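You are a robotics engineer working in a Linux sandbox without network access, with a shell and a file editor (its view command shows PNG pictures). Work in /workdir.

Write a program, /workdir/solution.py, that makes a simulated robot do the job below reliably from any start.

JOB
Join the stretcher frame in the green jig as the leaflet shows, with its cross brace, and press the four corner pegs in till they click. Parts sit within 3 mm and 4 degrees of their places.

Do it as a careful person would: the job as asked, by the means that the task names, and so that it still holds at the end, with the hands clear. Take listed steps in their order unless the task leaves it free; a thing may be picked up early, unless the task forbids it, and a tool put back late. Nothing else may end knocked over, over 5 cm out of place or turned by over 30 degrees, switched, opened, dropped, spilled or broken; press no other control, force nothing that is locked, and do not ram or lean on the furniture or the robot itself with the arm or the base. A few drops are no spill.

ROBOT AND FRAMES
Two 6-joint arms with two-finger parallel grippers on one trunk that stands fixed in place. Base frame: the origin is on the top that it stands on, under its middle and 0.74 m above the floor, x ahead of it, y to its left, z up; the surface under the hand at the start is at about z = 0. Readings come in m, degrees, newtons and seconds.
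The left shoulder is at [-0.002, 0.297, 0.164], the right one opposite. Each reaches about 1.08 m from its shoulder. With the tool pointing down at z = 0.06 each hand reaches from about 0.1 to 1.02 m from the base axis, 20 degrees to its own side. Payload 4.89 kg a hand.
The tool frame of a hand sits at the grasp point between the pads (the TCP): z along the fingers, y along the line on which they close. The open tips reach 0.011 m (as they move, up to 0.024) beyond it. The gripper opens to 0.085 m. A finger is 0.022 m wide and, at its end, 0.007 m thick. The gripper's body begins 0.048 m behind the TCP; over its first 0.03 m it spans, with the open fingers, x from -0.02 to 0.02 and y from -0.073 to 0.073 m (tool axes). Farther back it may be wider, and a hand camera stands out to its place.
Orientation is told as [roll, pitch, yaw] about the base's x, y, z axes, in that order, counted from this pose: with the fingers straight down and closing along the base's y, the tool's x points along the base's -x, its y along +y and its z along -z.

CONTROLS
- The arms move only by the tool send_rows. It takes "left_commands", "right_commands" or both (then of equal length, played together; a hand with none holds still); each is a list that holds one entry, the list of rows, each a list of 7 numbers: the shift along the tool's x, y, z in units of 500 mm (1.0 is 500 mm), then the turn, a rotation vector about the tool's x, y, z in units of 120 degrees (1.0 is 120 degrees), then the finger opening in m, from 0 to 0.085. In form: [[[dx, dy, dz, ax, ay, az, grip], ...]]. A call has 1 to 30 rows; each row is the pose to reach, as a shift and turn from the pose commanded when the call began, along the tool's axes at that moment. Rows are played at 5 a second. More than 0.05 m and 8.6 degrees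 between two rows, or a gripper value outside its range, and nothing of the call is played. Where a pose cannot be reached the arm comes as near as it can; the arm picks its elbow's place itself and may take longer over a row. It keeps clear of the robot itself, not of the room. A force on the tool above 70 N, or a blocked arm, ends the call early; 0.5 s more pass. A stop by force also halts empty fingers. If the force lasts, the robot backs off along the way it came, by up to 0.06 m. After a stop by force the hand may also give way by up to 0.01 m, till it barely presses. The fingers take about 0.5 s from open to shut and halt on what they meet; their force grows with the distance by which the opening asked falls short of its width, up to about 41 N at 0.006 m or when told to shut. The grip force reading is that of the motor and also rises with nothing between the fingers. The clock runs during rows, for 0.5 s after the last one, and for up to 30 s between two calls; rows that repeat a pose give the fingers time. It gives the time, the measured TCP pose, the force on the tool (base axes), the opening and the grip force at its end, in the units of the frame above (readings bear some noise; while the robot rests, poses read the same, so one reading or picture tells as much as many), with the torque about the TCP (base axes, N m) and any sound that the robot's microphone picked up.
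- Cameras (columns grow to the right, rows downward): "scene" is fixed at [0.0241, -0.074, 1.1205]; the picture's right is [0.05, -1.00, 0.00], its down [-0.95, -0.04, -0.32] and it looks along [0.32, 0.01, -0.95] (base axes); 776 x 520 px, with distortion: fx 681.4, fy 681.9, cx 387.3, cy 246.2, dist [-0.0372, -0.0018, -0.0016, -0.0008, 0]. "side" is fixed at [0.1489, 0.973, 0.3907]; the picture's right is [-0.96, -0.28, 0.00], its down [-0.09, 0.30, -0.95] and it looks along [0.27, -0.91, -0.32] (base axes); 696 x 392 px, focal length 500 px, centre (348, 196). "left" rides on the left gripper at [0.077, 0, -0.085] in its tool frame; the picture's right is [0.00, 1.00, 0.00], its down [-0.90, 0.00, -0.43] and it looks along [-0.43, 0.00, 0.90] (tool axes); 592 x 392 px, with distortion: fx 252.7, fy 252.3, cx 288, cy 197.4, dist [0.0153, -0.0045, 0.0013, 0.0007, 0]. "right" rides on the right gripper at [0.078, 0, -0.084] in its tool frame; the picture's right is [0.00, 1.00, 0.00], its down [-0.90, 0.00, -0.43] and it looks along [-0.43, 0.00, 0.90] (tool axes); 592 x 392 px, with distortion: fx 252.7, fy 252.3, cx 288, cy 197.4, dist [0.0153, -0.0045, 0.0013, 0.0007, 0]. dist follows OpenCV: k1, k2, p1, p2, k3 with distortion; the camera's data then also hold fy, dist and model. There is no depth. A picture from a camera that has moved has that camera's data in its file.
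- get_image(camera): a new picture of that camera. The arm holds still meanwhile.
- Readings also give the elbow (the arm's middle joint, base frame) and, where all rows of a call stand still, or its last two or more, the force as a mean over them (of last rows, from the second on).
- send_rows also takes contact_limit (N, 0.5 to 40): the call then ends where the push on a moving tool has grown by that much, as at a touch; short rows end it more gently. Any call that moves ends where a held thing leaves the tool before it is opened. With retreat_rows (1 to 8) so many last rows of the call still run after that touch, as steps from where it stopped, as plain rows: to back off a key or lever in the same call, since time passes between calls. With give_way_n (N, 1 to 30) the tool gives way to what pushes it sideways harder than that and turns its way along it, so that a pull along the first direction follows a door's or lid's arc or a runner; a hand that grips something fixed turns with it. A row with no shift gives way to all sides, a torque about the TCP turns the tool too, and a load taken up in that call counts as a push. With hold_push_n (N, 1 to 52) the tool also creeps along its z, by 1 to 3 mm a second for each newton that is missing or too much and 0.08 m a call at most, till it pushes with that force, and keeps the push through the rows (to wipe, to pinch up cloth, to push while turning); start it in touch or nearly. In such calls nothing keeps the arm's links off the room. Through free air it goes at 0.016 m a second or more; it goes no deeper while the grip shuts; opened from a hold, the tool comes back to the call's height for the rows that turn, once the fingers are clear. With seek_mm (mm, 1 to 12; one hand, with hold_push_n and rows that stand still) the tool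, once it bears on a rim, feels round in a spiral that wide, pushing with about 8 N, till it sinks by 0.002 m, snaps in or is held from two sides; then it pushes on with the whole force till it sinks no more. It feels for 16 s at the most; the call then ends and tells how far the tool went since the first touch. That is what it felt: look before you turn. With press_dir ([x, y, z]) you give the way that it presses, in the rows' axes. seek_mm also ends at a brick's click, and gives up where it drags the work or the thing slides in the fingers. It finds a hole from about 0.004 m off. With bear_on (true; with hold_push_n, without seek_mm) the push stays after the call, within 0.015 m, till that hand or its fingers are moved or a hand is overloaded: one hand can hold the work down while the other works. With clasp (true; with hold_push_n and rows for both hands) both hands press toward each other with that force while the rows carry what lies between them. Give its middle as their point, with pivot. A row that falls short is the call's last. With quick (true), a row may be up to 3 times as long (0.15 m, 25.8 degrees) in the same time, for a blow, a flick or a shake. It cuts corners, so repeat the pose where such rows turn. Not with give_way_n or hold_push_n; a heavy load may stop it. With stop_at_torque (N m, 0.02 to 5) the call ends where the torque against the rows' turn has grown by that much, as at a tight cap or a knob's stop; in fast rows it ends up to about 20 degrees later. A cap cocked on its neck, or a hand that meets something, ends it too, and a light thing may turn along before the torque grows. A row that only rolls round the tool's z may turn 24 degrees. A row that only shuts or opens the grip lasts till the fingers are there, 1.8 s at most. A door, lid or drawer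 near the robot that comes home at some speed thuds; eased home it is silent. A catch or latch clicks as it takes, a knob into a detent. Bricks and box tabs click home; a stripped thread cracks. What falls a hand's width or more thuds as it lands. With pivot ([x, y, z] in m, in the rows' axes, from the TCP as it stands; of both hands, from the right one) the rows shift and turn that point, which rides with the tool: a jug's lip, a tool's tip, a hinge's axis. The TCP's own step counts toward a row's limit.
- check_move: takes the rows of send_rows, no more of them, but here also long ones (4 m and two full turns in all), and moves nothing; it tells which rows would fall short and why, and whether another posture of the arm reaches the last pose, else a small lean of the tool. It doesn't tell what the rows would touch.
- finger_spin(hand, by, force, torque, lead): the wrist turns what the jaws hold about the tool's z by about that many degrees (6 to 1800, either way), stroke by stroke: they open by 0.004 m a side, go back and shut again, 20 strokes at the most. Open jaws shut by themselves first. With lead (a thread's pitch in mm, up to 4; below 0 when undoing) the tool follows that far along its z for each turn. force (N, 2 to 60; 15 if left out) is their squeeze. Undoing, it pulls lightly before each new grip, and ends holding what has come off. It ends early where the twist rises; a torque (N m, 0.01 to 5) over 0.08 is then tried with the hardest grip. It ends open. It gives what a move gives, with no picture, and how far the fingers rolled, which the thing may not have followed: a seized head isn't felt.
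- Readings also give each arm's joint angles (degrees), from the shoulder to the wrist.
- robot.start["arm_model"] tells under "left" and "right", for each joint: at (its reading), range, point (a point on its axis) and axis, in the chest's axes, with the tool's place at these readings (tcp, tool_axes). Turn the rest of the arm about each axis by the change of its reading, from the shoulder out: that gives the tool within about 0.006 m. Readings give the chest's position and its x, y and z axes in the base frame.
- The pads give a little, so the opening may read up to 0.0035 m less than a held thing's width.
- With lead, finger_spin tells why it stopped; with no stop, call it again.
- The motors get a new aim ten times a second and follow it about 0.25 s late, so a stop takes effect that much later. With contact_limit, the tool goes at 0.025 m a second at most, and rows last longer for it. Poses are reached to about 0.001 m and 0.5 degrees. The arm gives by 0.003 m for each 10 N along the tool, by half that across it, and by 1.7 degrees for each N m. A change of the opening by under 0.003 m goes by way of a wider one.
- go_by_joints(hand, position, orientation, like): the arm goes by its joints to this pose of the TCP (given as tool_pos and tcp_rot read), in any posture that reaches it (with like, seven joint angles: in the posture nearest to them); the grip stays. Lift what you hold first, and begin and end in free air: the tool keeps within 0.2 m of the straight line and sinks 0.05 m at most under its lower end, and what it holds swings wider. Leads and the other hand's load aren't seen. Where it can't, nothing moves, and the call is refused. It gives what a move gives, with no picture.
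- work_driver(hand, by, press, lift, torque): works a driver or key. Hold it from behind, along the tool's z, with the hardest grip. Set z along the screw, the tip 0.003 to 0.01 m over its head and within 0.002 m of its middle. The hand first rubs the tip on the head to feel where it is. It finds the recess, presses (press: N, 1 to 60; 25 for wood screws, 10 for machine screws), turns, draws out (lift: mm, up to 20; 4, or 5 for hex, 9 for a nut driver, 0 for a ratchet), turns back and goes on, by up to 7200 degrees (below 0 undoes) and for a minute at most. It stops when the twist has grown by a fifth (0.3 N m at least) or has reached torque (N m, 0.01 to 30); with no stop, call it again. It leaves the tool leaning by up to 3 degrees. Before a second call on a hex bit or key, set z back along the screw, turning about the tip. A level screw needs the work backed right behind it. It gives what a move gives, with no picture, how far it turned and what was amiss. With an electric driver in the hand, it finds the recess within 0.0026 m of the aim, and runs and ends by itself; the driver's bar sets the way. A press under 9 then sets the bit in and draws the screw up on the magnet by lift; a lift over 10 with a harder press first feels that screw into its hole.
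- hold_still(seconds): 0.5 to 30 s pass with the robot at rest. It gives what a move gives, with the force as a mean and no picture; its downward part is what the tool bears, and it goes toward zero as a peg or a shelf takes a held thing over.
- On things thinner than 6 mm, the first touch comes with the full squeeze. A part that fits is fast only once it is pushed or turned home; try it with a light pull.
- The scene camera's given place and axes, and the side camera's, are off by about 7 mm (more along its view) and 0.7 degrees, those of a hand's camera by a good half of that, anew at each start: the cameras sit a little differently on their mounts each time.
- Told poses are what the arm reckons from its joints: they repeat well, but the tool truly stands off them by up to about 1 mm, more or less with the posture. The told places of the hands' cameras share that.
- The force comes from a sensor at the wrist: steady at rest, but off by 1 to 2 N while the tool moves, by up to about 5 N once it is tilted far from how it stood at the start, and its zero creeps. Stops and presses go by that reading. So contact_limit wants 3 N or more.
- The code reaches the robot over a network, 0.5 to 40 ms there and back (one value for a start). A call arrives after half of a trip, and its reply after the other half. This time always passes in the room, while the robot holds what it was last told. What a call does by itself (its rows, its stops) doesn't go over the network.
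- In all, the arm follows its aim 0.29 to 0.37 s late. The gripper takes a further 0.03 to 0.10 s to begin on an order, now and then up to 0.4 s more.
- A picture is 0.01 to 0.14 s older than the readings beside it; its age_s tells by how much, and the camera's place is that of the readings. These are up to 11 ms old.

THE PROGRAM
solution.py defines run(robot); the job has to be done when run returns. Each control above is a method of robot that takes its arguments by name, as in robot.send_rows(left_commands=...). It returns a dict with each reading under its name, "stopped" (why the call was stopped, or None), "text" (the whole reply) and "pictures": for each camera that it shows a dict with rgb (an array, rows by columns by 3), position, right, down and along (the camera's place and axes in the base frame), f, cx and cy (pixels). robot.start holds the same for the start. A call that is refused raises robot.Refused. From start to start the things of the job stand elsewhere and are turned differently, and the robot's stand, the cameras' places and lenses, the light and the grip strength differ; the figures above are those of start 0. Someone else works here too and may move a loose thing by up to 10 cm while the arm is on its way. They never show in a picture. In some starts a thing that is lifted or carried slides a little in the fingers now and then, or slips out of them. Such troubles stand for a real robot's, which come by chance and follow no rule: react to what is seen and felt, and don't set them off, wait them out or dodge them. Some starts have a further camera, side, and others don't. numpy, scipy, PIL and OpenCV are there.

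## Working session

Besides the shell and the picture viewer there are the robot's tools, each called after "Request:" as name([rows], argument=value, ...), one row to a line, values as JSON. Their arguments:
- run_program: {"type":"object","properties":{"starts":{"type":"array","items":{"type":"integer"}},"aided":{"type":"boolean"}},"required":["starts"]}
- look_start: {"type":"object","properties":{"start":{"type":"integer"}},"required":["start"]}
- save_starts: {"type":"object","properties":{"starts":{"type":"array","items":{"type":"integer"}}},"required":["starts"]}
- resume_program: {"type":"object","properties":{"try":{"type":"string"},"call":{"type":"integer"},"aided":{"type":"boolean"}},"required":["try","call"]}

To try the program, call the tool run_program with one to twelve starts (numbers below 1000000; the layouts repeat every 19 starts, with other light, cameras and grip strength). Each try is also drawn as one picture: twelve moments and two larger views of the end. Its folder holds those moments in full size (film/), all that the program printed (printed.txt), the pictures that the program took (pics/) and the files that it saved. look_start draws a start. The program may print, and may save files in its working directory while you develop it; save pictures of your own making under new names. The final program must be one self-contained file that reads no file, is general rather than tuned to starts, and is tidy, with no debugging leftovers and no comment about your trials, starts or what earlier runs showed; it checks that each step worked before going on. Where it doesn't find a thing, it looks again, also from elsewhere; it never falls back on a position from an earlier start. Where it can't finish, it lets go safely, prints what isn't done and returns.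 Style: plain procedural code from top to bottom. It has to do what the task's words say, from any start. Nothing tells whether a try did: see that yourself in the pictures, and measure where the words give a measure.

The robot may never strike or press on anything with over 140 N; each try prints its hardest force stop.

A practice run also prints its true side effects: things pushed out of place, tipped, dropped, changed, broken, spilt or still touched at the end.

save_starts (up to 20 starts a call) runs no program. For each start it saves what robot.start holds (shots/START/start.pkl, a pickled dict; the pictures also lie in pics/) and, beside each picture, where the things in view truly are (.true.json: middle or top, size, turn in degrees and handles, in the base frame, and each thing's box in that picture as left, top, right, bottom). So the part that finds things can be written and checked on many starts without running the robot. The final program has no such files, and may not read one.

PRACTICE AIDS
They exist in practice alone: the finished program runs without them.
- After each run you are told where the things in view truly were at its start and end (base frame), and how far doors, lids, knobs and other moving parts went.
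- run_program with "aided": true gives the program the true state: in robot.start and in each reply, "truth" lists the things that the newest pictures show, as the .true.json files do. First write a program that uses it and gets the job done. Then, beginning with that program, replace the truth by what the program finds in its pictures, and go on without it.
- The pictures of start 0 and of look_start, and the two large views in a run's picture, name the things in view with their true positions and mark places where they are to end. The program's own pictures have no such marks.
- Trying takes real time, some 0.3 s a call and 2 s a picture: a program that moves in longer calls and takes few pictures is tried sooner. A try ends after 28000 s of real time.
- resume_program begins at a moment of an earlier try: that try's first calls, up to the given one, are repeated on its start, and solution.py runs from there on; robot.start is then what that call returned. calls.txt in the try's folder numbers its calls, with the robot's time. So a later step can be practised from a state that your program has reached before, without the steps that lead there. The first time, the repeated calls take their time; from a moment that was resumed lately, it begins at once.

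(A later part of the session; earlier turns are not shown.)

```bash
cd /workdir; cat src/p3_*.py src/p8_*.py
```

```text
# ---------------------------------------------------------------- pictures

def camera_pose(view):
    return view.pose @ view.mount.pose


def to_pixels(view, local):
    """The pixels of points that are given in the camera's frame."""
    depth = np.maximum(local[..., 2], 0.001)
    x, y = local[..., 0] / depth, local[..., 1] / depth
    k1, k2, p1, p2 = view.distortion
    square = np.minimum(x * x + y * y, 3)
    gain = 1 + square * (k1 + square * k2) + 2 * (p1 * np.clip(y, -2, 2) + p2 * np.clip(x, -2, 2))
    return np.stack([x * gain + p2 * square, y * gain + p1 * square], axis=-1) * view.focal + view.centre


def project(view, points):
    return to_pixels(view, apply(inverse(camera_pose(view)), points))


def read_at(image, pixels):
    """The image's values at the pixels; zero outside it."""
    flat = np.clip(pixels, -9, 9000).astype(np.float32).reshape(-1, pixels.shape[-2], 2)
    return cv2.remap(image, flat, None, cv2.INTER_LINEAR).reshape(pixels.shape[:-1] + image.shape[2:])


def spheres_in_sight(eyes, points, centres, radii):
    """Whether a sphere lies between the eye and each point."""
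    rays, offsets = points - eyes[..., None, :], centres - eyes[..., None, :]
    along = unit(rays) @ np.swapaxes(offsets, -1, -2)
    across = dot(offsets, offsets)[..., None, :] - along ** 2
    return ((across < radii ** 2) & (along > 0) & (along < length(rays)[..., None])).any(axis=-1)


def free_pixels(world, view, close):
    """1 where the robot does not hide the room from the camera or, with close, a part that is held."""
    rows, columns = view.rgb.shape[:2]
    grid = np.stack(np.meshgrid(np.arange(1.0, columns + 1, 3), np.arange(1.0, rows + 1, 3)), axis=-1)
    flat = cv2.undistortPoints(((grid - view.centre) / view.focal).reshape(-1, 1, 2), np.eye(3), view.distortion)
    far = np.insert(flat[:, 0], 2, 1.0, axis=1) * (0.17 if close else 2)
    hidden = np.zeros(len(far), bool)
    for hand in HANDS:
        centres, radii, numbers = arm_spheres(hand, posture(world, hand), finger_gap(world, hand))
        if hand == view.camera or close and world.held[hand]:
            centres, radii, numbers = centres[:, numbers < 6], radii[numbers < 6], numbers[numbers < 6]
        if hand == view.camera:
            hidden |= rays_hit(apply(view.mount.pose, far), view.mount.pose[:3, 3], gripper_boxes(finger_gap(world, hand)))
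        radii = radii + np.where(numbers > 0, 0.006, -0.004)
        hidden |= spheres_in_sight(camera_pose(view)[:3, 3], apply(camera_pose(view), far), centres[0], radii)
    hidden = cv2.resize(hidden.reshape(grid.shape[:2]).astype(np.float32), None, fx=3, fy=3)[:rows, :columns]
    return cv2.erode((hidden < 0.5).astype(np.float32), np.ones((5, 5)), borderValue=0)


def carrier_pose(world, camera):
    return tool_pose(world, camera) if camera in HANDS else np.eye(4)


def told_mount(world, camera):
    """The camera's pose on what carries it, as the robot tells it at the start."""
    picture = world.robot.start["pictures"][camera]
    axes = Rotation.from_matrix(np.transpose([picture[key] for key in ("right", "down", "along")]))
    return Record(pose=inverse(carrier_pose(world, camera)) @ pose(picture["position"], axes.as_matrix()))


def make_view(world, camera, picture, close):
    view = Record(camera=camera, pose=carrier_pose(world, camera), mount=world.mounts[camera], edges=None,
                  rgb=cv2.GaussianBlur(np.asarray(picture["rgb"], np.float32), (0, 0), 0.8),
                  focal=np.array([picture["f"], picture.get("fy", picture["f"])]),
                  centre=np.array([picture["cx"], picture["cy"]]),
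                  distortion=np.array(picture.get("dist", [0.0] * 4)[:4], float))
    view.free = free_pixels(world, view, close)
    return view


def take_view(world, camera, close=False):
    return make_view(world, camera, world.robot.get_image(camera=camera)["pictures"][camera], close)


# ---------------------------------------------------------------- fitting shapes to edges

FIXED = 1e-7
ON_ITS_FACE = np.array([0.02, 0.02, FIXED, FIXED, FIXED, 0.1])
ANY_WAY = np.array([0.01, 0.01, 0.01, 0.2, 0.2, 0.2])


def facing_samples(samples, eyes):
    """Which edge samples can be seen from each eye, as far as the faces that meet there tell."""
    sight = unit(eyes[..., None, :] - samples[:, 0])
    first, second = dot(sight, samples[:, 2]), dot(sight, samples[:, 3])
    return np.where(samples[:, 4].any(axis=1), first * second < 0, np.maximum(first, second) > 0.2)


def visible_samples(view, item, others):
    samples, eye = item.shape.samples, camera_pose(view)[:3, 3]
    local_eye = apply(inverse(item.pose), eye)
    samples = samples[facing_samples(samples, local_eye)]
    samples = samples[~rays_hit(samples[:, 0], local_eye, item.shape.boxes, behind=item.shape is PEG)]
    points = apply(item.pose, samples[:, 0])
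    hidden = np.zeros(len(points), bool)
    for other in others:
        if other is not item:
            back = inverse(other.pose)
            hidden |= rays_hit(apply(back, points + 0.002 * unit(eye - points)), apply(back, eye), other.shape.boxes)
    samples, points = samples[~hidden], points[~hidden]
    return samples[read_at(view.free, project(view, points)) > 0.9] if len(samples) else samples


def match_edges(view, item, others, reach):
    """Looks, up to reach pixels to either side, for the edge that belongs to each visible sample."""
    samples = visible_samples(view, item, others)
    if not len(samples):
        return None
    pixels, ahead, outside = (project(view, apply(item.pose, samples[:, 0] + 0.0005 * step))
                              for step in (0, samples[:, 1], samples[:, 2] + samples[:, 3]))
    tangents = unit(ahead - pixels)
    normals = tangents[:, ::-1] * (1, -1)
    normals *= np.where(dot(normals, outside - pixels) < 0, -1, 1)[:, None]
    steps = np.arange(-reach - 1.5, reach + 1.6, 0.5)
    lines = pixels[:, None] + steps[:, None] * normals[:, None]
    colours = np.mean([read_at(view.rgb, lines + side * tangents[:, None]) for side in (-1, 0, 1)], axis=0)
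    falls, steps, tones = colours[:, :-4] - colours[:, 4:], steps[2:-2], samples[:, None, 4]
    strength = np.where(tones.any(axis=-1), dot(falls, tones), length(falls) / np.sqrt(3))
    strength *= (read_at(view.free, lines[:, 2:-2]) > 0.5) / (colours.mean(axis=(1, 2))[:, None] + 25)
    before, middle, after = strength[:, :-2], strength[:, 1:-1], strength[:, 2:]
    peaks = np.where((middle >= before) & (middle > after), np.maximum(middle, 0), 0)
    best = np.arange(len(peaks)), (np.sqrt(peaks) * np.exp(-(steps[1:-1] / reach) ** 2)).argmax(axis=1)
    bend = np.minimum(before[best] + after[best] - 2 * middle[best], -1e-9)
    offsets = steps[1:-1][best[1]] + np.clip(0.25 * (before[best] - after[best]) / bend, -0.25, 0.25)
    return Record(view=view, item=item, points=samples[:, 0], normals=normals, offsets=offsets,
                  targets=pixels + offsets[:, None] * normals, trust=np.clip((peaks[best] - 0.015) / 0.05, 0, 1))


def all_matches(views, items, others, reach):
    matches = [match_edges(view, item, others, reach) for view in views for item in items]
    return [match for match in matches if match]


def edge_errors(matches):
    return np.concatenate([dot(project(m.view, apply(m.item.pose, m.points)) - m.targets, m.normals)
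                           for m in matches])


def adjust(views, items, others, unknowns, reaches):
    """Changes the unknown poses till the items' edges lie on those in the views.

    Each unknown is a list of records whose poses move as one, and the likely size of their
    error along the first one's axes.
    """
    starts = [(group[0].pose, [inverse(group[0].pose) @ record.pose for record in group]) for group, _ in unknowns]
    spreads = np.concatenate([spread for _, spread in unknowns])
    free, change = np.flatnonzero(spreads > FIXED), np.zeros(len(spreads))

    def errors_after(trial):
        for (group, _), (start, offsets), twist in zip(unknowns, starts, trial.reshape(-1, 6)):
            for record, offset in zip(group, offsets):
                record.pose = start @ from_twist(twist) @ offset
        return edge_errors(matches)

    for reach in reaches:
        matches = all_matches(views, items, others, reach)
        if not matches:
            return
        trust = np.concatenate([match.trust for match in matches])
        errors = errors_after(change)
        slopes = np.transpose([errors_after(change + nudge) - errors for nudge in 1e-6 * np.eye(len(change))[free]]) * 1e6
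        step, noise = np.zeros(len(free)), reach / 4
        for _ in range(4):
            weighted = slopes.T * trust / (noise ** 2 + (errors + slopes @ step) ** 2) / 2
            step = -np.linalg.solve(weighted @ slopes + np.diag(spreads[free] ** -2),
                                    weighted @ errors + change[free] / spreads[free] ** 2)
        change[free] += step
        errors_after(change)


def agreement(views, item, others):
    """The share of the item's visible edge samples that lie on edges in the views, and their number."""
    matches = all_matches(views, [item], others, 2)
    hits = np.concatenate([m.trust * np.exp(-(m.offsets / 1.3) ** 4) for m in matches] + [[]])
    return hits.sum() / max(len(hits), 1), len(hits)


def refit(views, item, others, spread=ANY_WAY, reaches=(6, 4, 3, 2, 2)):
    adjust(views, [item], others, [([item], spread)], reaches)
    return agreement(views, item, others)


# ---------------------------------------------------------------- joining the frame

MOST_IDLE_STEPS, MOST_FAILURES, HOVER, PEG_STANDING = 40, 3, 0.022, 0.0085
SEATS = {LONG_BAR.name: [shift(0, y * (CORNER_Y + 0.0001), BAR_HEIGHT / 2) for y in (-1, 1)],
         BRACE.name: [shift(0, 0, BAR_HEIGHT / 2) @ turn("z", 90)],
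         SHORT_BAR.name: [shift(x * CORNER_X, 0, BAR_HEIGHT / 2) @ turn("z", 90) for x in (-1, 1)],
         PEG.name: [shift(x * CORNER_X, y * CORNER_Y, BAR_HEIGHT) for x, y in product((-1, 1), repeat=2)]}
JOINTS = {LONG_BAR.name: (-CORNER_X - 0.0002, 0, CORNER_X + 0.0002), SHORT_BAR.name: (-CORNER_Y, CORNER_Y)}
FRAME_FROM_CLOSE = np.array([0.004, 0.004, 0.0006, 0.003, 0.003, 0.02])
IN_ITS_SEAT = np.array([0.0006, 0.0006, FIXED, FIXED, FIXED, 0.005])
BAR_NUDGES = ((0, 0), (0.7, 0), (-0.7, 0), (0, 0.7), (0, -0.7), (1, 1), (-1, -1), (1, -1), (-1, 1))
PEG_FORCES = (14, 19, 26)
PEG_NUDGES = ((0, 0), (1.2, 0), (-1.2, 0), (0, 1), (0, -1), (2.4, 0), (-2.4, 0))


def free_seats(world, shape):
    """The seats for that shape, relative to the jig, in which no part sits yet."""
    return [seat for seat in SEATS[shape.name] if not any(part.seat is seat for part in world.joined)]


def next_shape(world):
    return next((shape for shape, _ in PART_COUNTS if free_seats(world, shape)), None)


def is_seated(world, part, seat, may_stand=0.0):
    """Whether the part is in the seat, or at most by may_stand above it."""
    error = to_twist(nearest_turn(inverse(world.jig.pose @ seat) @ part.pose, np.eye(4)))
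    error[2] -= np.clip(error[2], 0, may_stand)
    if part.shape is PEG:
        return length(error[:3]) < 0.0025 and part.pose[2, 2] > 0.985
    return length(error[:3]) < 0.0025 and np.degrees(length(error[3:] * (0.5, 1, 1))) < 2.5


def landing(frame, shape, seat):
    """The seat's pose, moved to suit the bars that are there. The frame is the jig and the joined parts."""
    if shape is LONG_BAR:
        return frame[0].pose @ seat
    back = inverse(frame[0].pose @ seat)
    joints = np.array([apply(back @ bar.pose, (x, 0, 0)) for bar in frame for x in JOINTS.get(bar.shape.name, ())])
    ends = [joints[length(joints[:, :2] - (x, 0)) < 0.01].mean(axis=0)
            for x in ((0,) if shape is PEG else (-CORNER_Y, CORNER_Y))]
    skew = np.degrees((ends[-1][1] - ends[0][1]) / (2 * CORNER_Y))
    return frame[0].pose @ seat @ shift(*np.mean(ends, axis=0)[:2]) @ turn("z", skew)


def follow_the_jig(world):
    """Brings the pose of the jig, with all that is in it, up to date. Returns two close views of it."""
    frame, wider = [world.jig, *world.joined], []
    for _ in range(3):
        views = look_from_two_sides(world, patch(world.jig.pose, 0.125, 0.1), 0.19)
        adjust(views, frame, frame + world.loose, [(frame, ON_ITS_FACE * 0.3)], (6, 4, 3, 2))
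        dbg("jig", views[0].number, world.jig.pose[:3, 3], "%.1f" % heading(world.jig.pose), np.round(agreement(views, world.jig, frame + world.loose), 2))
        if agreement(views, world.jig, frame + world.loose)[0] > 0.5:
            return views
        wider += [*views, look_at(world, patch(world.jig.pose, 0.25, 0.25), 0.35, views), take_view(world, "scene")]
        moved = nearest_turn(find_jig(wider).pose, world.jig.pose) @ inverse(world.jig.pose)
        for item in frame:
            item.pose = moved @ item.pose
        adjust(wider, [world.jig], frame, [(frame, ON_ITS_FACE)], (14, 9, 6, 4, 3, 2))
    raise Setback("the jig cannot be made out")


def tool_for(world, hand, place):
    """The tool's pose that brings the held part to the place, provided that there is room for it."""
    held = world.held[hand]
    tool = place @ inverse(held.pose)
    release = shift(z=PEG_STANDING * (held.shape is PEG)) @ tool
    if np.isinf(access_costs(world, hand, held.shape, grasp_of(held), release[None], known_things(world))[0][0]):
        raise Setback("the %s has slid in the fingers" % held.shape.name)
    return tool


def aim(world, hand, seat, spin):
    """Hovers over the seat till part and frame line up in one picture. Returns the tool's pose for the seat."""
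    held = world.held[hand]
    for _ in range(4):
        view = measure_held(world, hand)
        frame = [thing(item.shape, item.pose) for item in (world.jig, *world.joined)]
        others = [*frame, *world.loose, thing(held.shape, view.pose @ held.pose)]
        adjust([view], frame, others, [(frame, FRAME_FROM_CLOSE)], (6, 4, 3, 2))
        dbg("frame", tw(inverse(world.jig.pose) @ frame[0].pose), np.round([agreement([view], item, others) for item in frame], 2).tolist())
        matches = np.array([agreement([view], item, others) for item in frame])
        if matches[:, 0] @ matches[:, 1] < 0.5 * matches[:, 1].sum() or apart(frame[0].pose, world.jig.pose)[0] > 0.003:
            world.frame_in_doubt = True
            raise Setback("the jig is not where it was")
        if held.shape is PEG:
            adjust([view], frame[1:], others, [([bar], IN_ITS_SEAT) for bar in frame if bar.shape is SHORT_BAR], (3, 2))
        tool = tool_for(world, hand, landing(frame, held.shape, seat) @ spin)
        distance, angle = apart(view.pose, shift(z=HOVER) @ tool)
        dbg("correction", tw(inverse(view.pose) @ shift(z=HOVER) @ tool))
        move_exactly(world, hand, shift(z=HOVER) @ tool)
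        if distance < 0.003 and angle < 1.5:
            return tool
    raise Setback("the %s does not line up" % held.shape.name)


def lower(world, hand, tool, force):
    """Lowers the tool to the pose, or till it meets that force. Returns how far above the pose it ends."""
    move_straight(world, hand, shift(z=-0.002) @ tool, step=0.003, contact_limit=force)
    dbg("lowered", ((tool_pose(world, hand) - tool)[:3, 3] * 1000).round(1), world.readings[hand + "_ft_force"], world.readings[hand + "_moment"], str(world.readings["stopped"])[:18], world.readings.get("heard"))
    if world.held[hand] and not is_gripping(world, hand, world.held[hand].width):
        raise Setback("the %s has slipped" % world.held[hand].shape.name)
    return tool_pose(world, hand)[2, 3] - tool[2, 3]


def set_in(world, hand, seat, spin):
    """Lowers the held part into its seat, trying a little to each side where it meets a rim."""
    held = world.held[hand]
    for ahead, aside in PEG_NUDGES if held.shape is PEG else BAR_NUDGES:
        measure_held(world, hand)
        move_freely(world, hand, shift(z=HOVER) @ tool_for(world, hand, world.jig.pose @ seat @ spin))
        tool = aim(world, hand, seat, spin)
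        tool = pose((ahead * np.cross(UP, tool[:3, 1]) + aside * tool[:3, 1]) / 1000) @ tool
        move_exactly(world, hand, shift(z=HOVER - 0.003) @ tool)
        force, may_stand = (8, 0.0105) if held.shape is PEG else (TOUCH, 0.0035)
        if lower(world, hand, tool, force) < may_stand:
            return
        rise(world, hand)
    world.frame_in_doubt, held.failures = True, MOST_FAILURES
    raise Setback("the %s does not go into its seat" % held.shape.name)


def press_home(world, part):
    """Presses on the part with closed fingers. Tells whether it clicks or is felt to be all the way down."""
    is_peg = part.shape is PEG
    top = (0, 0, HEAD_HEIGHT) if is_peg else (0.03 * (part.shape is LONG_BAR), 0, BAR_HEIGHT / 2)
    press = plan_press(world, apply(part.pose, [top]), (0, -12, 12), known_things(world, part))
    if press is None:
        raise Setback("no hand can press on the %s" % part.shape.name)
    hand, tool = press.hand, press.tool
    set_opening(world, hand, 0)
    travel(world, hand, over(tool), [tool])
    move_exactly(world, hand, shift(z=0.016 if is_peg else HOVER) @ tool)
    for force in PEG_FORCES if is_peg else (TOUCH,):
        world.heard = ""
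        height = lower(world, hand, shift(z=-0.008) @ tool, force) - 0.008
        part.clicked = is_peg and (part.clicked or "snap" in world.heard)
        is_down = -0.003 < height < (0.0005 if is_peg else 0.0016)
        if part.clicked or (is_down and force != PEG_FORCES[0]):
            break
        move_straight(world, hand, shift(z=height + 0.006) @ tool)
    rise(world, hand)
    return part.clicked or is_down


def add_to_frame(world, part, seat):
    """Notes that the part sits in that seat, and presses it home."""
    place = landing([world.jig, *world.joined], part.shape, seat)
    part.pose, part.seat = nearest_turn(place, part.pose), seat
    part.clicked, part.home = part.shape is PEG and "snap" in world.heard, False
    world.loose = [other for other in world.loose if other is not part]
    world.joined.append(part)
    world.frame_in_doubt, world.refused = True, {hand: [] for hand in HANDS}
    rise_both(world)
    part.home = press_home(world, part)


def join_held(world, hand, seat, access):
    spin = pose(rotation=(inverse(world.jig.pose @ seat) @ access.pose)[:3, :3])
    tool, world.heard = world.jig.pose @ seat @ spin @ access.grasp.pose, ""
    dbg("place", hand, seat[:3, 3], "cost %.1f" % access.cost, access.opening, postures_for(hand, tool).round())
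    travel(world, hand, over(tool), [tool])
    set_in(world, hand, seat, spin)
    add_to_frame(world, let_go(world, hand, access.opening), seat)


def is_pinned(world, part):
    """Whether a peg has clicked home at the part."""
    return any(peg.clicked and box_distance(apply(inverse(part.pose), peg.pose[:3, 3]), part.shape.bounds[None]) < 0.005
               for peg in world.joined)


def check_frame(world):
    """Measures the joined parts from two sides. One that is not in its seat counts as loose again."""
    for hand in HANDS:
        if world.held[hand]:
            step_aside(world, hand, RESTING)
    views, frame = follow_the_jig(world), [world.jig, *world.joined]
    adjust(views, frame, frame + world.loose, [([view], POSE_SPREAD * 2) for view in views], (3, 2))
    for part in world.joined[::-1]:
        trial, others = thing(part.shape, part.pose), known_things(world, part)
        share, count = refit(views, trial, others, ANY_WAY * 0.2, (6, 4, 3, 2))
        seat = world.jig.pose @ part.seat  # dbg(
        dbg("check", views[0].number, part.shape.name, "%.2f" % share, count, tw(inverse(seat) @ nearest_turn(trial.pose, seat)))
        if not (is_pinned(world, part) or part.home and share > 0.45 and is_seated(world, trial, part.seat)):
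            world.joined, part.pose = [other for other in world.joined if other is not part], trial.pose
            world.loose.append(part)
            print("A %s is not in its seat." % part.shape.name)
        elif part.shape is not PEG:
            refit(views, part, others, IN_ITS_SEAT * (3, 3, 1, 1, 1, 3), (3, 2))
    world.frame_in_doubt = False


def lies_in_the_jig(world, part):
    points = apply(inverse(world.jig.pose) @ part.pose, part.shape.surface)
    return box_distance(points, box(0.13, 0.105, (0, 0.1))[None]).min() < 0


def fetch_part(world, shape, seats, places):
    """Picks up a part of that shape, or first one that lies in the jig in the way."""
    wanted = [part for part in world.loose if part.shape is shape or lies_in_the_jig(world, part)]
    if not wanted:
        return search_everywhere(world, shape)
    part = look_closely(world, min(wanted, key=lambda part: part.tries - 100 * lies_in_the_jig(world, part)
                                   + length(part.pose[:3, 3] - world.jig.pose[:3, 3])))
    if part is None:
        return None
    for seat in seats:
        if part.shape is shape and is_seated(world, part, seat, 0.011 * (shape is PEG)) and part.tries % 4 in (1, 2):
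            world.heard = ""
            return add_to_frame(world, part, seat)
    due_to_drag = part.tries % 4 == 0 and not lies_in_the_jig(world, part)
    for _ in range(6):
        pick = None if due_to_drag else plan_pick(world, part, places if part.shape is shape else [])
        try:
            return pick_up(world, part, pick) if pick else drag_clear(world, part)
        except NoWay:
            continue
    raise Setback("no arm has a way to the %s" % part.shape.name)


def take_next_step(world, shape):
    """Fetches a part of that shape, or brings the one that is held nearer to being joined."""
    seats = free_seats(world, shape)
    places = [world.jig.pose @ seat @ shift(z=PEG_STANDING * (shape is PEG)) for seat in seats]
    hand = next((hand for hand in HANDS if world.held[hand]), None)
    if hand is None and world.lost:
        return search_for_lost(world)
    if hand is None:
        return fetch_part(world, shape, seats, places)
    held = world.held[hand]
    held.failures += 1
    if held.shape is not shape or held.failures > MOST_FAILURES:
        return put_down(world, hand)
    measure_held(world, hand)
    access = best_access(world, hand, shape, grasp_of(held), places, known_things(world))
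    if access:
        return join_held(world, hand, seats[access.place], access)
    takings = accesses(world, OTHER[hand], shape, places, known_things(world))
    meeting = plan_meeting(world, hand, shape, grasp_of(held), takings, held.failures - 1)
    return hand_over(world, hand, meeting) if meeting else put_down(world, hand)


def withdraw(world):
    """Lays down what is still held, and takes both hands away from the work."""
    for hand in HANDS * 2:
        try:
            rise_both(world)
            if world.held[hand]:
                put_down(world, hand)
            if apart(tool_pose(world, hand), arm_links(hand, RESTING)[0][0])[0] > 0.02:
                go_to_posture(world, hand, RESTING)
        except (Setback, world.robot.Refused) as trouble:
            print("While withdrawing: %s." % trouble)


def run(robot):
    world = Record(robot=robot, readings=robot.start, opening=dict.fromkeys(HANDS, WIDE_OPEN),
                   held=dict.fromkeys(HANDS), heard="", joined=[], loose=[], lost=[], room_margin=0.035,
                   refused={hand: [] for hand in HANDS}, calibration=[], surveyed=False, frame_in_doubt=False, idle_steps=0)
    world.mounts = {camera: told_mount(world, camera) for camera in (*HANDS, "scene")}
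    restore(world)  # dbg(
    troubled, most_joined = False, 0
    while world.idle_steps < MOST_IDLE_STEPS:
        world.idle_steps = 0 if len(world.joined) > most_joined else world.idle_steps + 1
        most_joined = max(most_joined, len(world.joined))
        checkpoint(world)  # dbg(
        try:
            if troubled:
                recover(world)
            troubled = False
            if not world.calibration:
                world.calibration = learn_the_room(world)
            elif not world.surveyed:
                survey(world, world.calibration, 0.3)
                world.surveyed = True
            elif world.frame_in_doubt:
                check_frame(world)
            elif next_shape(world):
                take_next_step(world, next_shape(world))
            else:
                break
        except (Setback, robot.Refused, ValueError) as trouble:
            print("Setback: %s." % trouble)
            dbg(_tb.format_exc() if not isinstance(trouble, Setback) else "")
            troubled = True
    withdraw(world)
    for shape, count in PART_COUNTS:
        if free_seats(world, shape):
            print("Not done: %d of %d %ss not joined." % (len(free_seats(world, shape)), count, shape.name))
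    if not next_shape(world):
        print("The frame is joined, and its four pegs are pressed home.")
```

```bash
cd /workdir; cat src/p7_*.py; cat t_first.py; cat build.py; cat ed.py
```

```text
# ---------------------------------------------------------------- picking up, passing on, putting down
# The pose of a held part is relative to the tool.

TOUCH = 5.0
PADS = shift(z=0.017)
SLIDES = np.array([shift(x / 1000, 0, z / 1000) @ PADS @ turn("y", angle) @ inverse(PADS)
                   for x, z, angle in product(range(-30, 31, 3), range(-9, 13, 3), range(-30, 31, 3))])
BAR_IN_HAND = np.array([0.002, 0.0003, 0.001, 0.003, 0.015, 0.003])
PEG_IN_HAND = np.array([0.001, 0.0003, 0.0006, 0.003, 0.012, 0.003])


def move_freely(world, hand, goal):
    """A slow straight move on which nothing should be touched."""
    if move_straight(world, hand, goal, step=0.02, contact_limit=TOUCH):
        raise Setback("the %s hand was stopped: %s" % (hand, world.readings["stopped"]))


def is_gripping(world, hand, width):
    return -0.004 < finger_gap(world, hand) - width < 0.003


def grip(world, hand, part, width):
    """Shuts the fingers on the part, or opens them again if it is not between them."""
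    opening = world.opening[hand]
    set_opening(world, hand, 0)
    if not is_gripping(world, hand, width):
        dbg("grip gap", finger_gap(world, hand), width)
        set_opening(world, hand, opening)
        raise Setback("the fingers did not get the %s" % part.shape.name)
    world.held[hand] = Record(shape=part.shape, pose=inverse(tool_pose(world, hand)) @ part.pose, width=width,
                              tries=part.tries, failures=0)


def let_go(world, hand, opening):
    """Opens the fingers, and returns the part with the pose in which it was left."""
    held, world.held[hand] = world.held[hand], None
    part = thing(held.shape, tool_pose(world, hand) @ held.pose)
    part.tries = held.tries
    set_opening(world, hand, opening)
    return part


def grasp_of(held):
    return Record(pose=inverse(held.pose), width=held.width, cost=0.0)


def squared(place):
    """A held part's pose, centred between the pads and flat against them."""
    axis = place[:3, np.abs(place[1, :3]).argmax()]
    rotation = Rotation.align_vectors([(0, 1, 0)], [axis * np.sign(axis[1])])[0].as_matrix()
    return pose(place[:3, 3] * (1, 0, 1), rotation @ place[:3, :3])


def fit_in_hand(view, held):
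    """Fits the part from where it sat and from where it may have slid to. Returns the best share and pose."""
    shape, slid, fits = held.shape.close_up, view.pose @ SLIDES @ squared(held.pose), []
    for guess in [view.pose @ squared(held.pose), *slid[np.argsort(-rough_scores([view], shape, slid))[:4]]]:
        part, pads = thing(shape, guess), Record(pose=view.pose @ PADS)
        adjust([view], [part], [], [([pads, part], PEG_IN_HAND if shape is PEG else BAR_IN_HAND)], (6, 4, 3, 2, 2))
        share, count = agreement([view], part, [])
        share = share * count / (count + 3) + (0 if fits else 0.12 if shape is PEG else 0.05)
        place = inverse(view.pose) @ part.pose
        distance, angle = apart(inverse(place) @ PADS, inverse(held.pose) @ PADS)
        fits.append((share - (shape is PEG) * min(12 * distance + 0.004 * angle, 0.2), share, place))
    dbg("held", view.number, np.round([f[1] for f in fits], 2), count, tw(max(fits, key=lambda fit: fit[0])[2] @ inverse(held.pose), PADS))
    return max(fits, key=lambda fit: fit[0])[1:]


def measure_held(world, hand):
    """Finds how the part sits between the fingers, and returns a picture from where the tool stands.

    Edges behind the part can mimic a slide, so one counts only if it shows from a little aside too.
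    """
    held, start = world.held[hand], tool_pose(world, hand)
    asides = start @ np.array([shift(x, y, -0.03) for x, y in product((-0.012, 0.012), repeat=2)])
    asides = asides[np.argsort(-spare_room(world, hand, postures_for(hand, asides), meeting=True))]
    views, places = [], [squared(held.pose)]
    for aside in asides:
        views.append(take_view(world, hand, close=True))
        if not is_gripping(world, hand, held.width):
            raise Setback("the %s has slipped" % held.shape.name)
        share, place = fit_in_hand(views[-1], held)
        changes = [apart(inverse(place) @ PADS, inverse(other) @ PADS) for other in places]
        if share > (0.6 if len(views) == 1 else 0.5) and any(distance < 0.0025 and angle < 3 for distance, angle in changes):
            held.pose = place
            if len(views) > 1:
                move_freely(world, hand, start)
            return views[0]
        places.append(place)
        move_freely(world, hand, aside if len(views) < len(asides) else start)
    raise Setback("the %s cannot be made out between the fingers" % held.shape.name)


def rise(world, hand):
    """Draws the tool up to where it can travel."""
    if move_straight(world, hand, over(tool_pose(world, hand)), step=0.015):
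        raise Setback("the %s hand was stopped: %s" % (hand, world.readings["stopped"]))


def rise_both(world):
    for hand in HANDS:
        if tool_pose(world, hand)[2, 3] < TRAVEL_HEIGHT + 0.035:
            rise(world, hand)


def drag_clear(world, part):
    """Slides a part that cannot be gripped where it lies to where it has more room."""
    drag = plan_drag(world, part)
    hand, start, way = drag.hand, drag.tool, shift(*drag.way)
    dbg("drag", part.shape.name, part.pose[:3, 3], drag.way, hand, start[:3, 3], start[:3, 2].round(2), "cost %.1f" % drag.cost)
    set_opening(world, hand, 0)
    travel(world, hand, over(start), [start, way @ start])
    if part.shape is PEG:
        move_freely(world, hand, start)
        move_straight(world, hand, way @ start, step=0.01, contact_limit=8)
    elif move_straight(world, hand, shift(z=-0.011) @ start, step=0.02, contact_limit=TOUCH):
        start = tool_pose(world, hand)
        play(world, hand, [start] * 4 + poses_between(start, way @ start, 0.005),
             hold_push_n=5, press_dir=(-start[2, :3]).tolist())
    dbg("dragged", (tool_pose(world, hand) - start)[:3, 3], world.readings[hand + "_ft_force"])
    part.pose = shift(*(tool_pose(world, hand) - start)[:2, 3]) @ part.pose
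    rise(world, hand)


def pick_up(world, part, pick):
    hand, grasp, part.pose = pick.hand, pick.grasp.pose, pick.pose
    dbg("pick", part.shape.name, part.pose[:3, 3], part.pose[2, :3].round(2), "fit %.2f" % part.fit, hand, "cost %.1f" % pick.cost, pick.opening)
    set_opening(world, hand, pick.opening)
    travel(world, hand, over(part.pose @ grasp), [part.pose @ grasp])
    before = part.pose  # dbg(
    share, count = refit([take_view(world, hand)], part, known_things(world, part), lying_spread(part) * 0.1, (4, 3, 2))
    dbg("hover %.2f" % share, count, tw(inverse(before) @ part.pose))
    if share < 0.45 and count > 12:
        raise Setback("the %s is no longer where it was" % part.shape.name)
    move_exactly(world, hand, over(part.pose @ grasp))
    move_freely(world, hand, part.pose @ grasp)
    grip(world, hand, part, pick.grasp.width)
    world.loose = [other for other in world.loose if other is not part]
    rise(world, hand)


def hand_over(world, giver, meeting):
    """The other hand takes the part with a grasp in which it can be joined."""
    taker, held, back = OTHER[giver], world.held[giver], shift(z=-MEETING_GAP)
    giving = meeting.pose @ inverse(held.pose)
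    dbg("meet", meeting.pose[:3, 3], postures_for(giver, giving).round(), postures_for(taker, meeting.pose @ meeting.taken).round())
    travel(world, giver, giving @ back, [giving])
    world.opening[taker] = meeting.width + 0.014
    go_to_posture(world, taker, postures_for(taker, meeting.pose @ meeting.taken @ back)[0])
    try:
        move_freely(world, giver, giving)
        measure_held(world, giver)
        part = thing(held.shape, tool_pose(world, giver) @ held.pose)
        part.tries, fingers = held.tries, gripper_thing(tool_pose(world, giver), held.width)
        for gap in (0.03, 0.0):
            before = part.pose  # dbg(
            view = take_view(world, taker, close=True)
            refit([view], part, [fingers], ANY_WAY * 0.12, (6, 4, 3, 2))
            dbg("taker sees", np.round(agreement([view], part, [fingers]), 2), tw(inverse(before) @ part.pose))
            move_freely(world, taker, part.pose @ meeting.taken @ shift(z=-gap))
        grip(world, taker, part, meeting.width)
        dbg("forces", world.readings["left_ft_force"], world.readings["right_ft_force"])
        let_go(world, giver, held.width + 0.012)
    finally:
        for hand in sorted(HANDS, key=lambda hand: world.held[hand] is not None):
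            move_straight(world, hand, tool_pose(world, hand) @ back, step=0.015)
    go_to_posture(world, giver, RESTING)


def free_places(world, shape, stance):
    """Poses in which the shape would rest, turned like the stance, with room round it."""
    corners = apply(stance, shape.surface)
    footprint = surface_points([box(*(np.abs(corners[:, :2]).max(axis=0) + 0.012), 0)], 0.016)
    spots = np.array([world.board.pose @ shift(x, y, z) @ turn("z", angle) for x, y, z, angle in
                      product(np.arange(-0.1, 0.21, 0.05), np.arange(-0.5, 0.56, 0.05), (0, -BOARD_HEIGHT), range(0, 360, 45))])
    points = apply(spots, footprint)
    free = (on_the_table(world, points) & (np.abs(distance_to_things(points, known_things(world))) < 0.002)
            & (distance_to_things(points + 0.012 * UP, known_things(world)) > 0.011)).all(axis=1)
    spots = spots[free][np.argsort(length(spots[free][:, :3, 3] - world.jig.pose[:3, 3]), kind="stable")[:60]]
    return spots @ shift(z=-corners[:, 2].min()) @ stance


def put_down(world, hand):
    """Lays the held part on a free spot, the right way up if the grasp allows."""
    held = world.held[hand]
    as_held = pose(rotation=(DOWN @ held.pose)[:3, :3])
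    for stance in [turn("x", roll) for roll in (0, 90, 180, 270)] + [as_held]:
        places = free_places(world, held.shape, stance)[::3 if held.shape is PEG else 1]
        access = len(places) and best_access(world, hand, held.shape, grasp_of(held), places, known_things(world))
        if access:
            tool = access.pose @ access.grasp.pose
            dbg("put down at", access.pose[:3, 3], access.pose[2, :3])
            travel(world, hand, over(tool), [tool])
            move_straight(world, hand, shift(z=-0.003) @ tool, step=0.02, contact_limit=3)
            world.loose.append(let_go(world, hand, access.opening))
            return rise(world, hand)
    raise Setback("there is no place to put the %s down" % held.shape.name)


def recover(world):
    """After a setback: notes what has left the fingers and brings the hands up."""
    world.readings = world.robot.hold_still(seconds=1.0)
    for hand in HANDS:
        if world.held[hand] and not is_gripping(world, hand, world.held[hand].width):
            part = let_go(world, hand, world.held[hand].width + 0.012)
            world.lost.append(part)
            world.frame_in_doubt = bool(world.joined)
            print("The %s has left the fingers." % part.shape.name)
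    rise_both(world)


from lib import *
import lib,os
lib.robot_agrees=lambda *a:True
S=sorted(int(s) for s in os.listdir('shots'))
for s in S:
    st=TR.start(s); w=blank(st); w.robot=Record(start=st); w.room_margin=0.035
    w.mounts={c:told_mount(w,c) for c in (*HANDS,'scene')}
    V=[make_view(w,'scene',st['pictures']['scene'],False)]
    w.jig=find_jig(V); find_room(w,V)
    T=true_world(s%19); T.readings=st; T.room_margin=0
    out=[]
    for h in HANDS:
        t=tool_pose(w,h); ups=np.array([shift(z=max(z-t[2,3],0))@t for z in (0,0.36,0.40)])
        P=postures_for(h,ups)
        out.append('%s %s est %s true %s'%(h[0],t[:3,3].round(2),(travel_room(w,h,P)*1000).round(),(travel_room(T,h,P)*1000).round()))
    e=lambda a,b:((a-b)*1000).round()
    print(s,s%19,*out,'jig',e(w.jig.pose[:2,3],T.jig.pose[:2,3]),'leaf',e(w.leaflet.pose[:3,3],T.leaflet.pose[:3,3]),'walls',e(np.array([w.right_wall,w.far_wall]),np.array([T.right_wall,T.far_wall])))
"""build.py [final | RUNDIR checkpoint]"""
import sys,glob,pickle,base64,re
src=''.join(open(f).read() for f in sorted(glob.glob('/workdir/src/p*.py')))
if sys.argv[1:]==['final']:
    out=[]; dedent=None
    for l in src.split('\n'):
        if dedent is not None:
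            out.append(l[4:]); dedent=None; continue
        if 'dbg(' in l:
            continue
        out.append(l)
    src='\n'.join(out).rstrip()+'\n'
else:
    src+=open('/workdir/dbg_common.py').read()
    if len(sys.argv)>2:
        ck=pickle.load(open('/workdir/runs/%s/log2.pkl'%sys.argv[1],'rb'))[1][int(sys.argv[2])]
        src+='_RESUME=%r\n'%base64.b64encode(pickle.dumps(ck['state']))
        print('t',ck['t'])
        for l in open('/workdir/runs/%s/calls.txt'%sys.argv[1]):
            if any(abs(float(x)-ck['t'])<0.06 for x in re.findall(r'\d+\.\d+',l)[:2]): print(l.rstrip()[:150])
open('/workdir/solution.py','w').write(src); compile(src,'s','exec'); print(len(src.split('\n')),'lines')
def sub(p,a,b):
    import glob
    p=glob.glob('/workdir/src/'+p+'*.py')[0] if len(p)==2 else '/workdir/'+p
    s=open(p).read(); assert s.count(a)==1,(p,s.count(a),a); open(p,'w').write(s.replace(a,b))
def func(p,name,new):
    import glob,re
    p=glob.glob('/workdir/src/'+p+'*.py')[0]; s=open(p).read()
    i=s.index('def %s('%name); m=re.search(r'\n\n\n|\Z',s[i:]); j=i+m.start()
    new=new.strip('\n')
    open(p,'w').write(s[:i]+new+s[j:] if new else s[:i]+s[j+3:])
```

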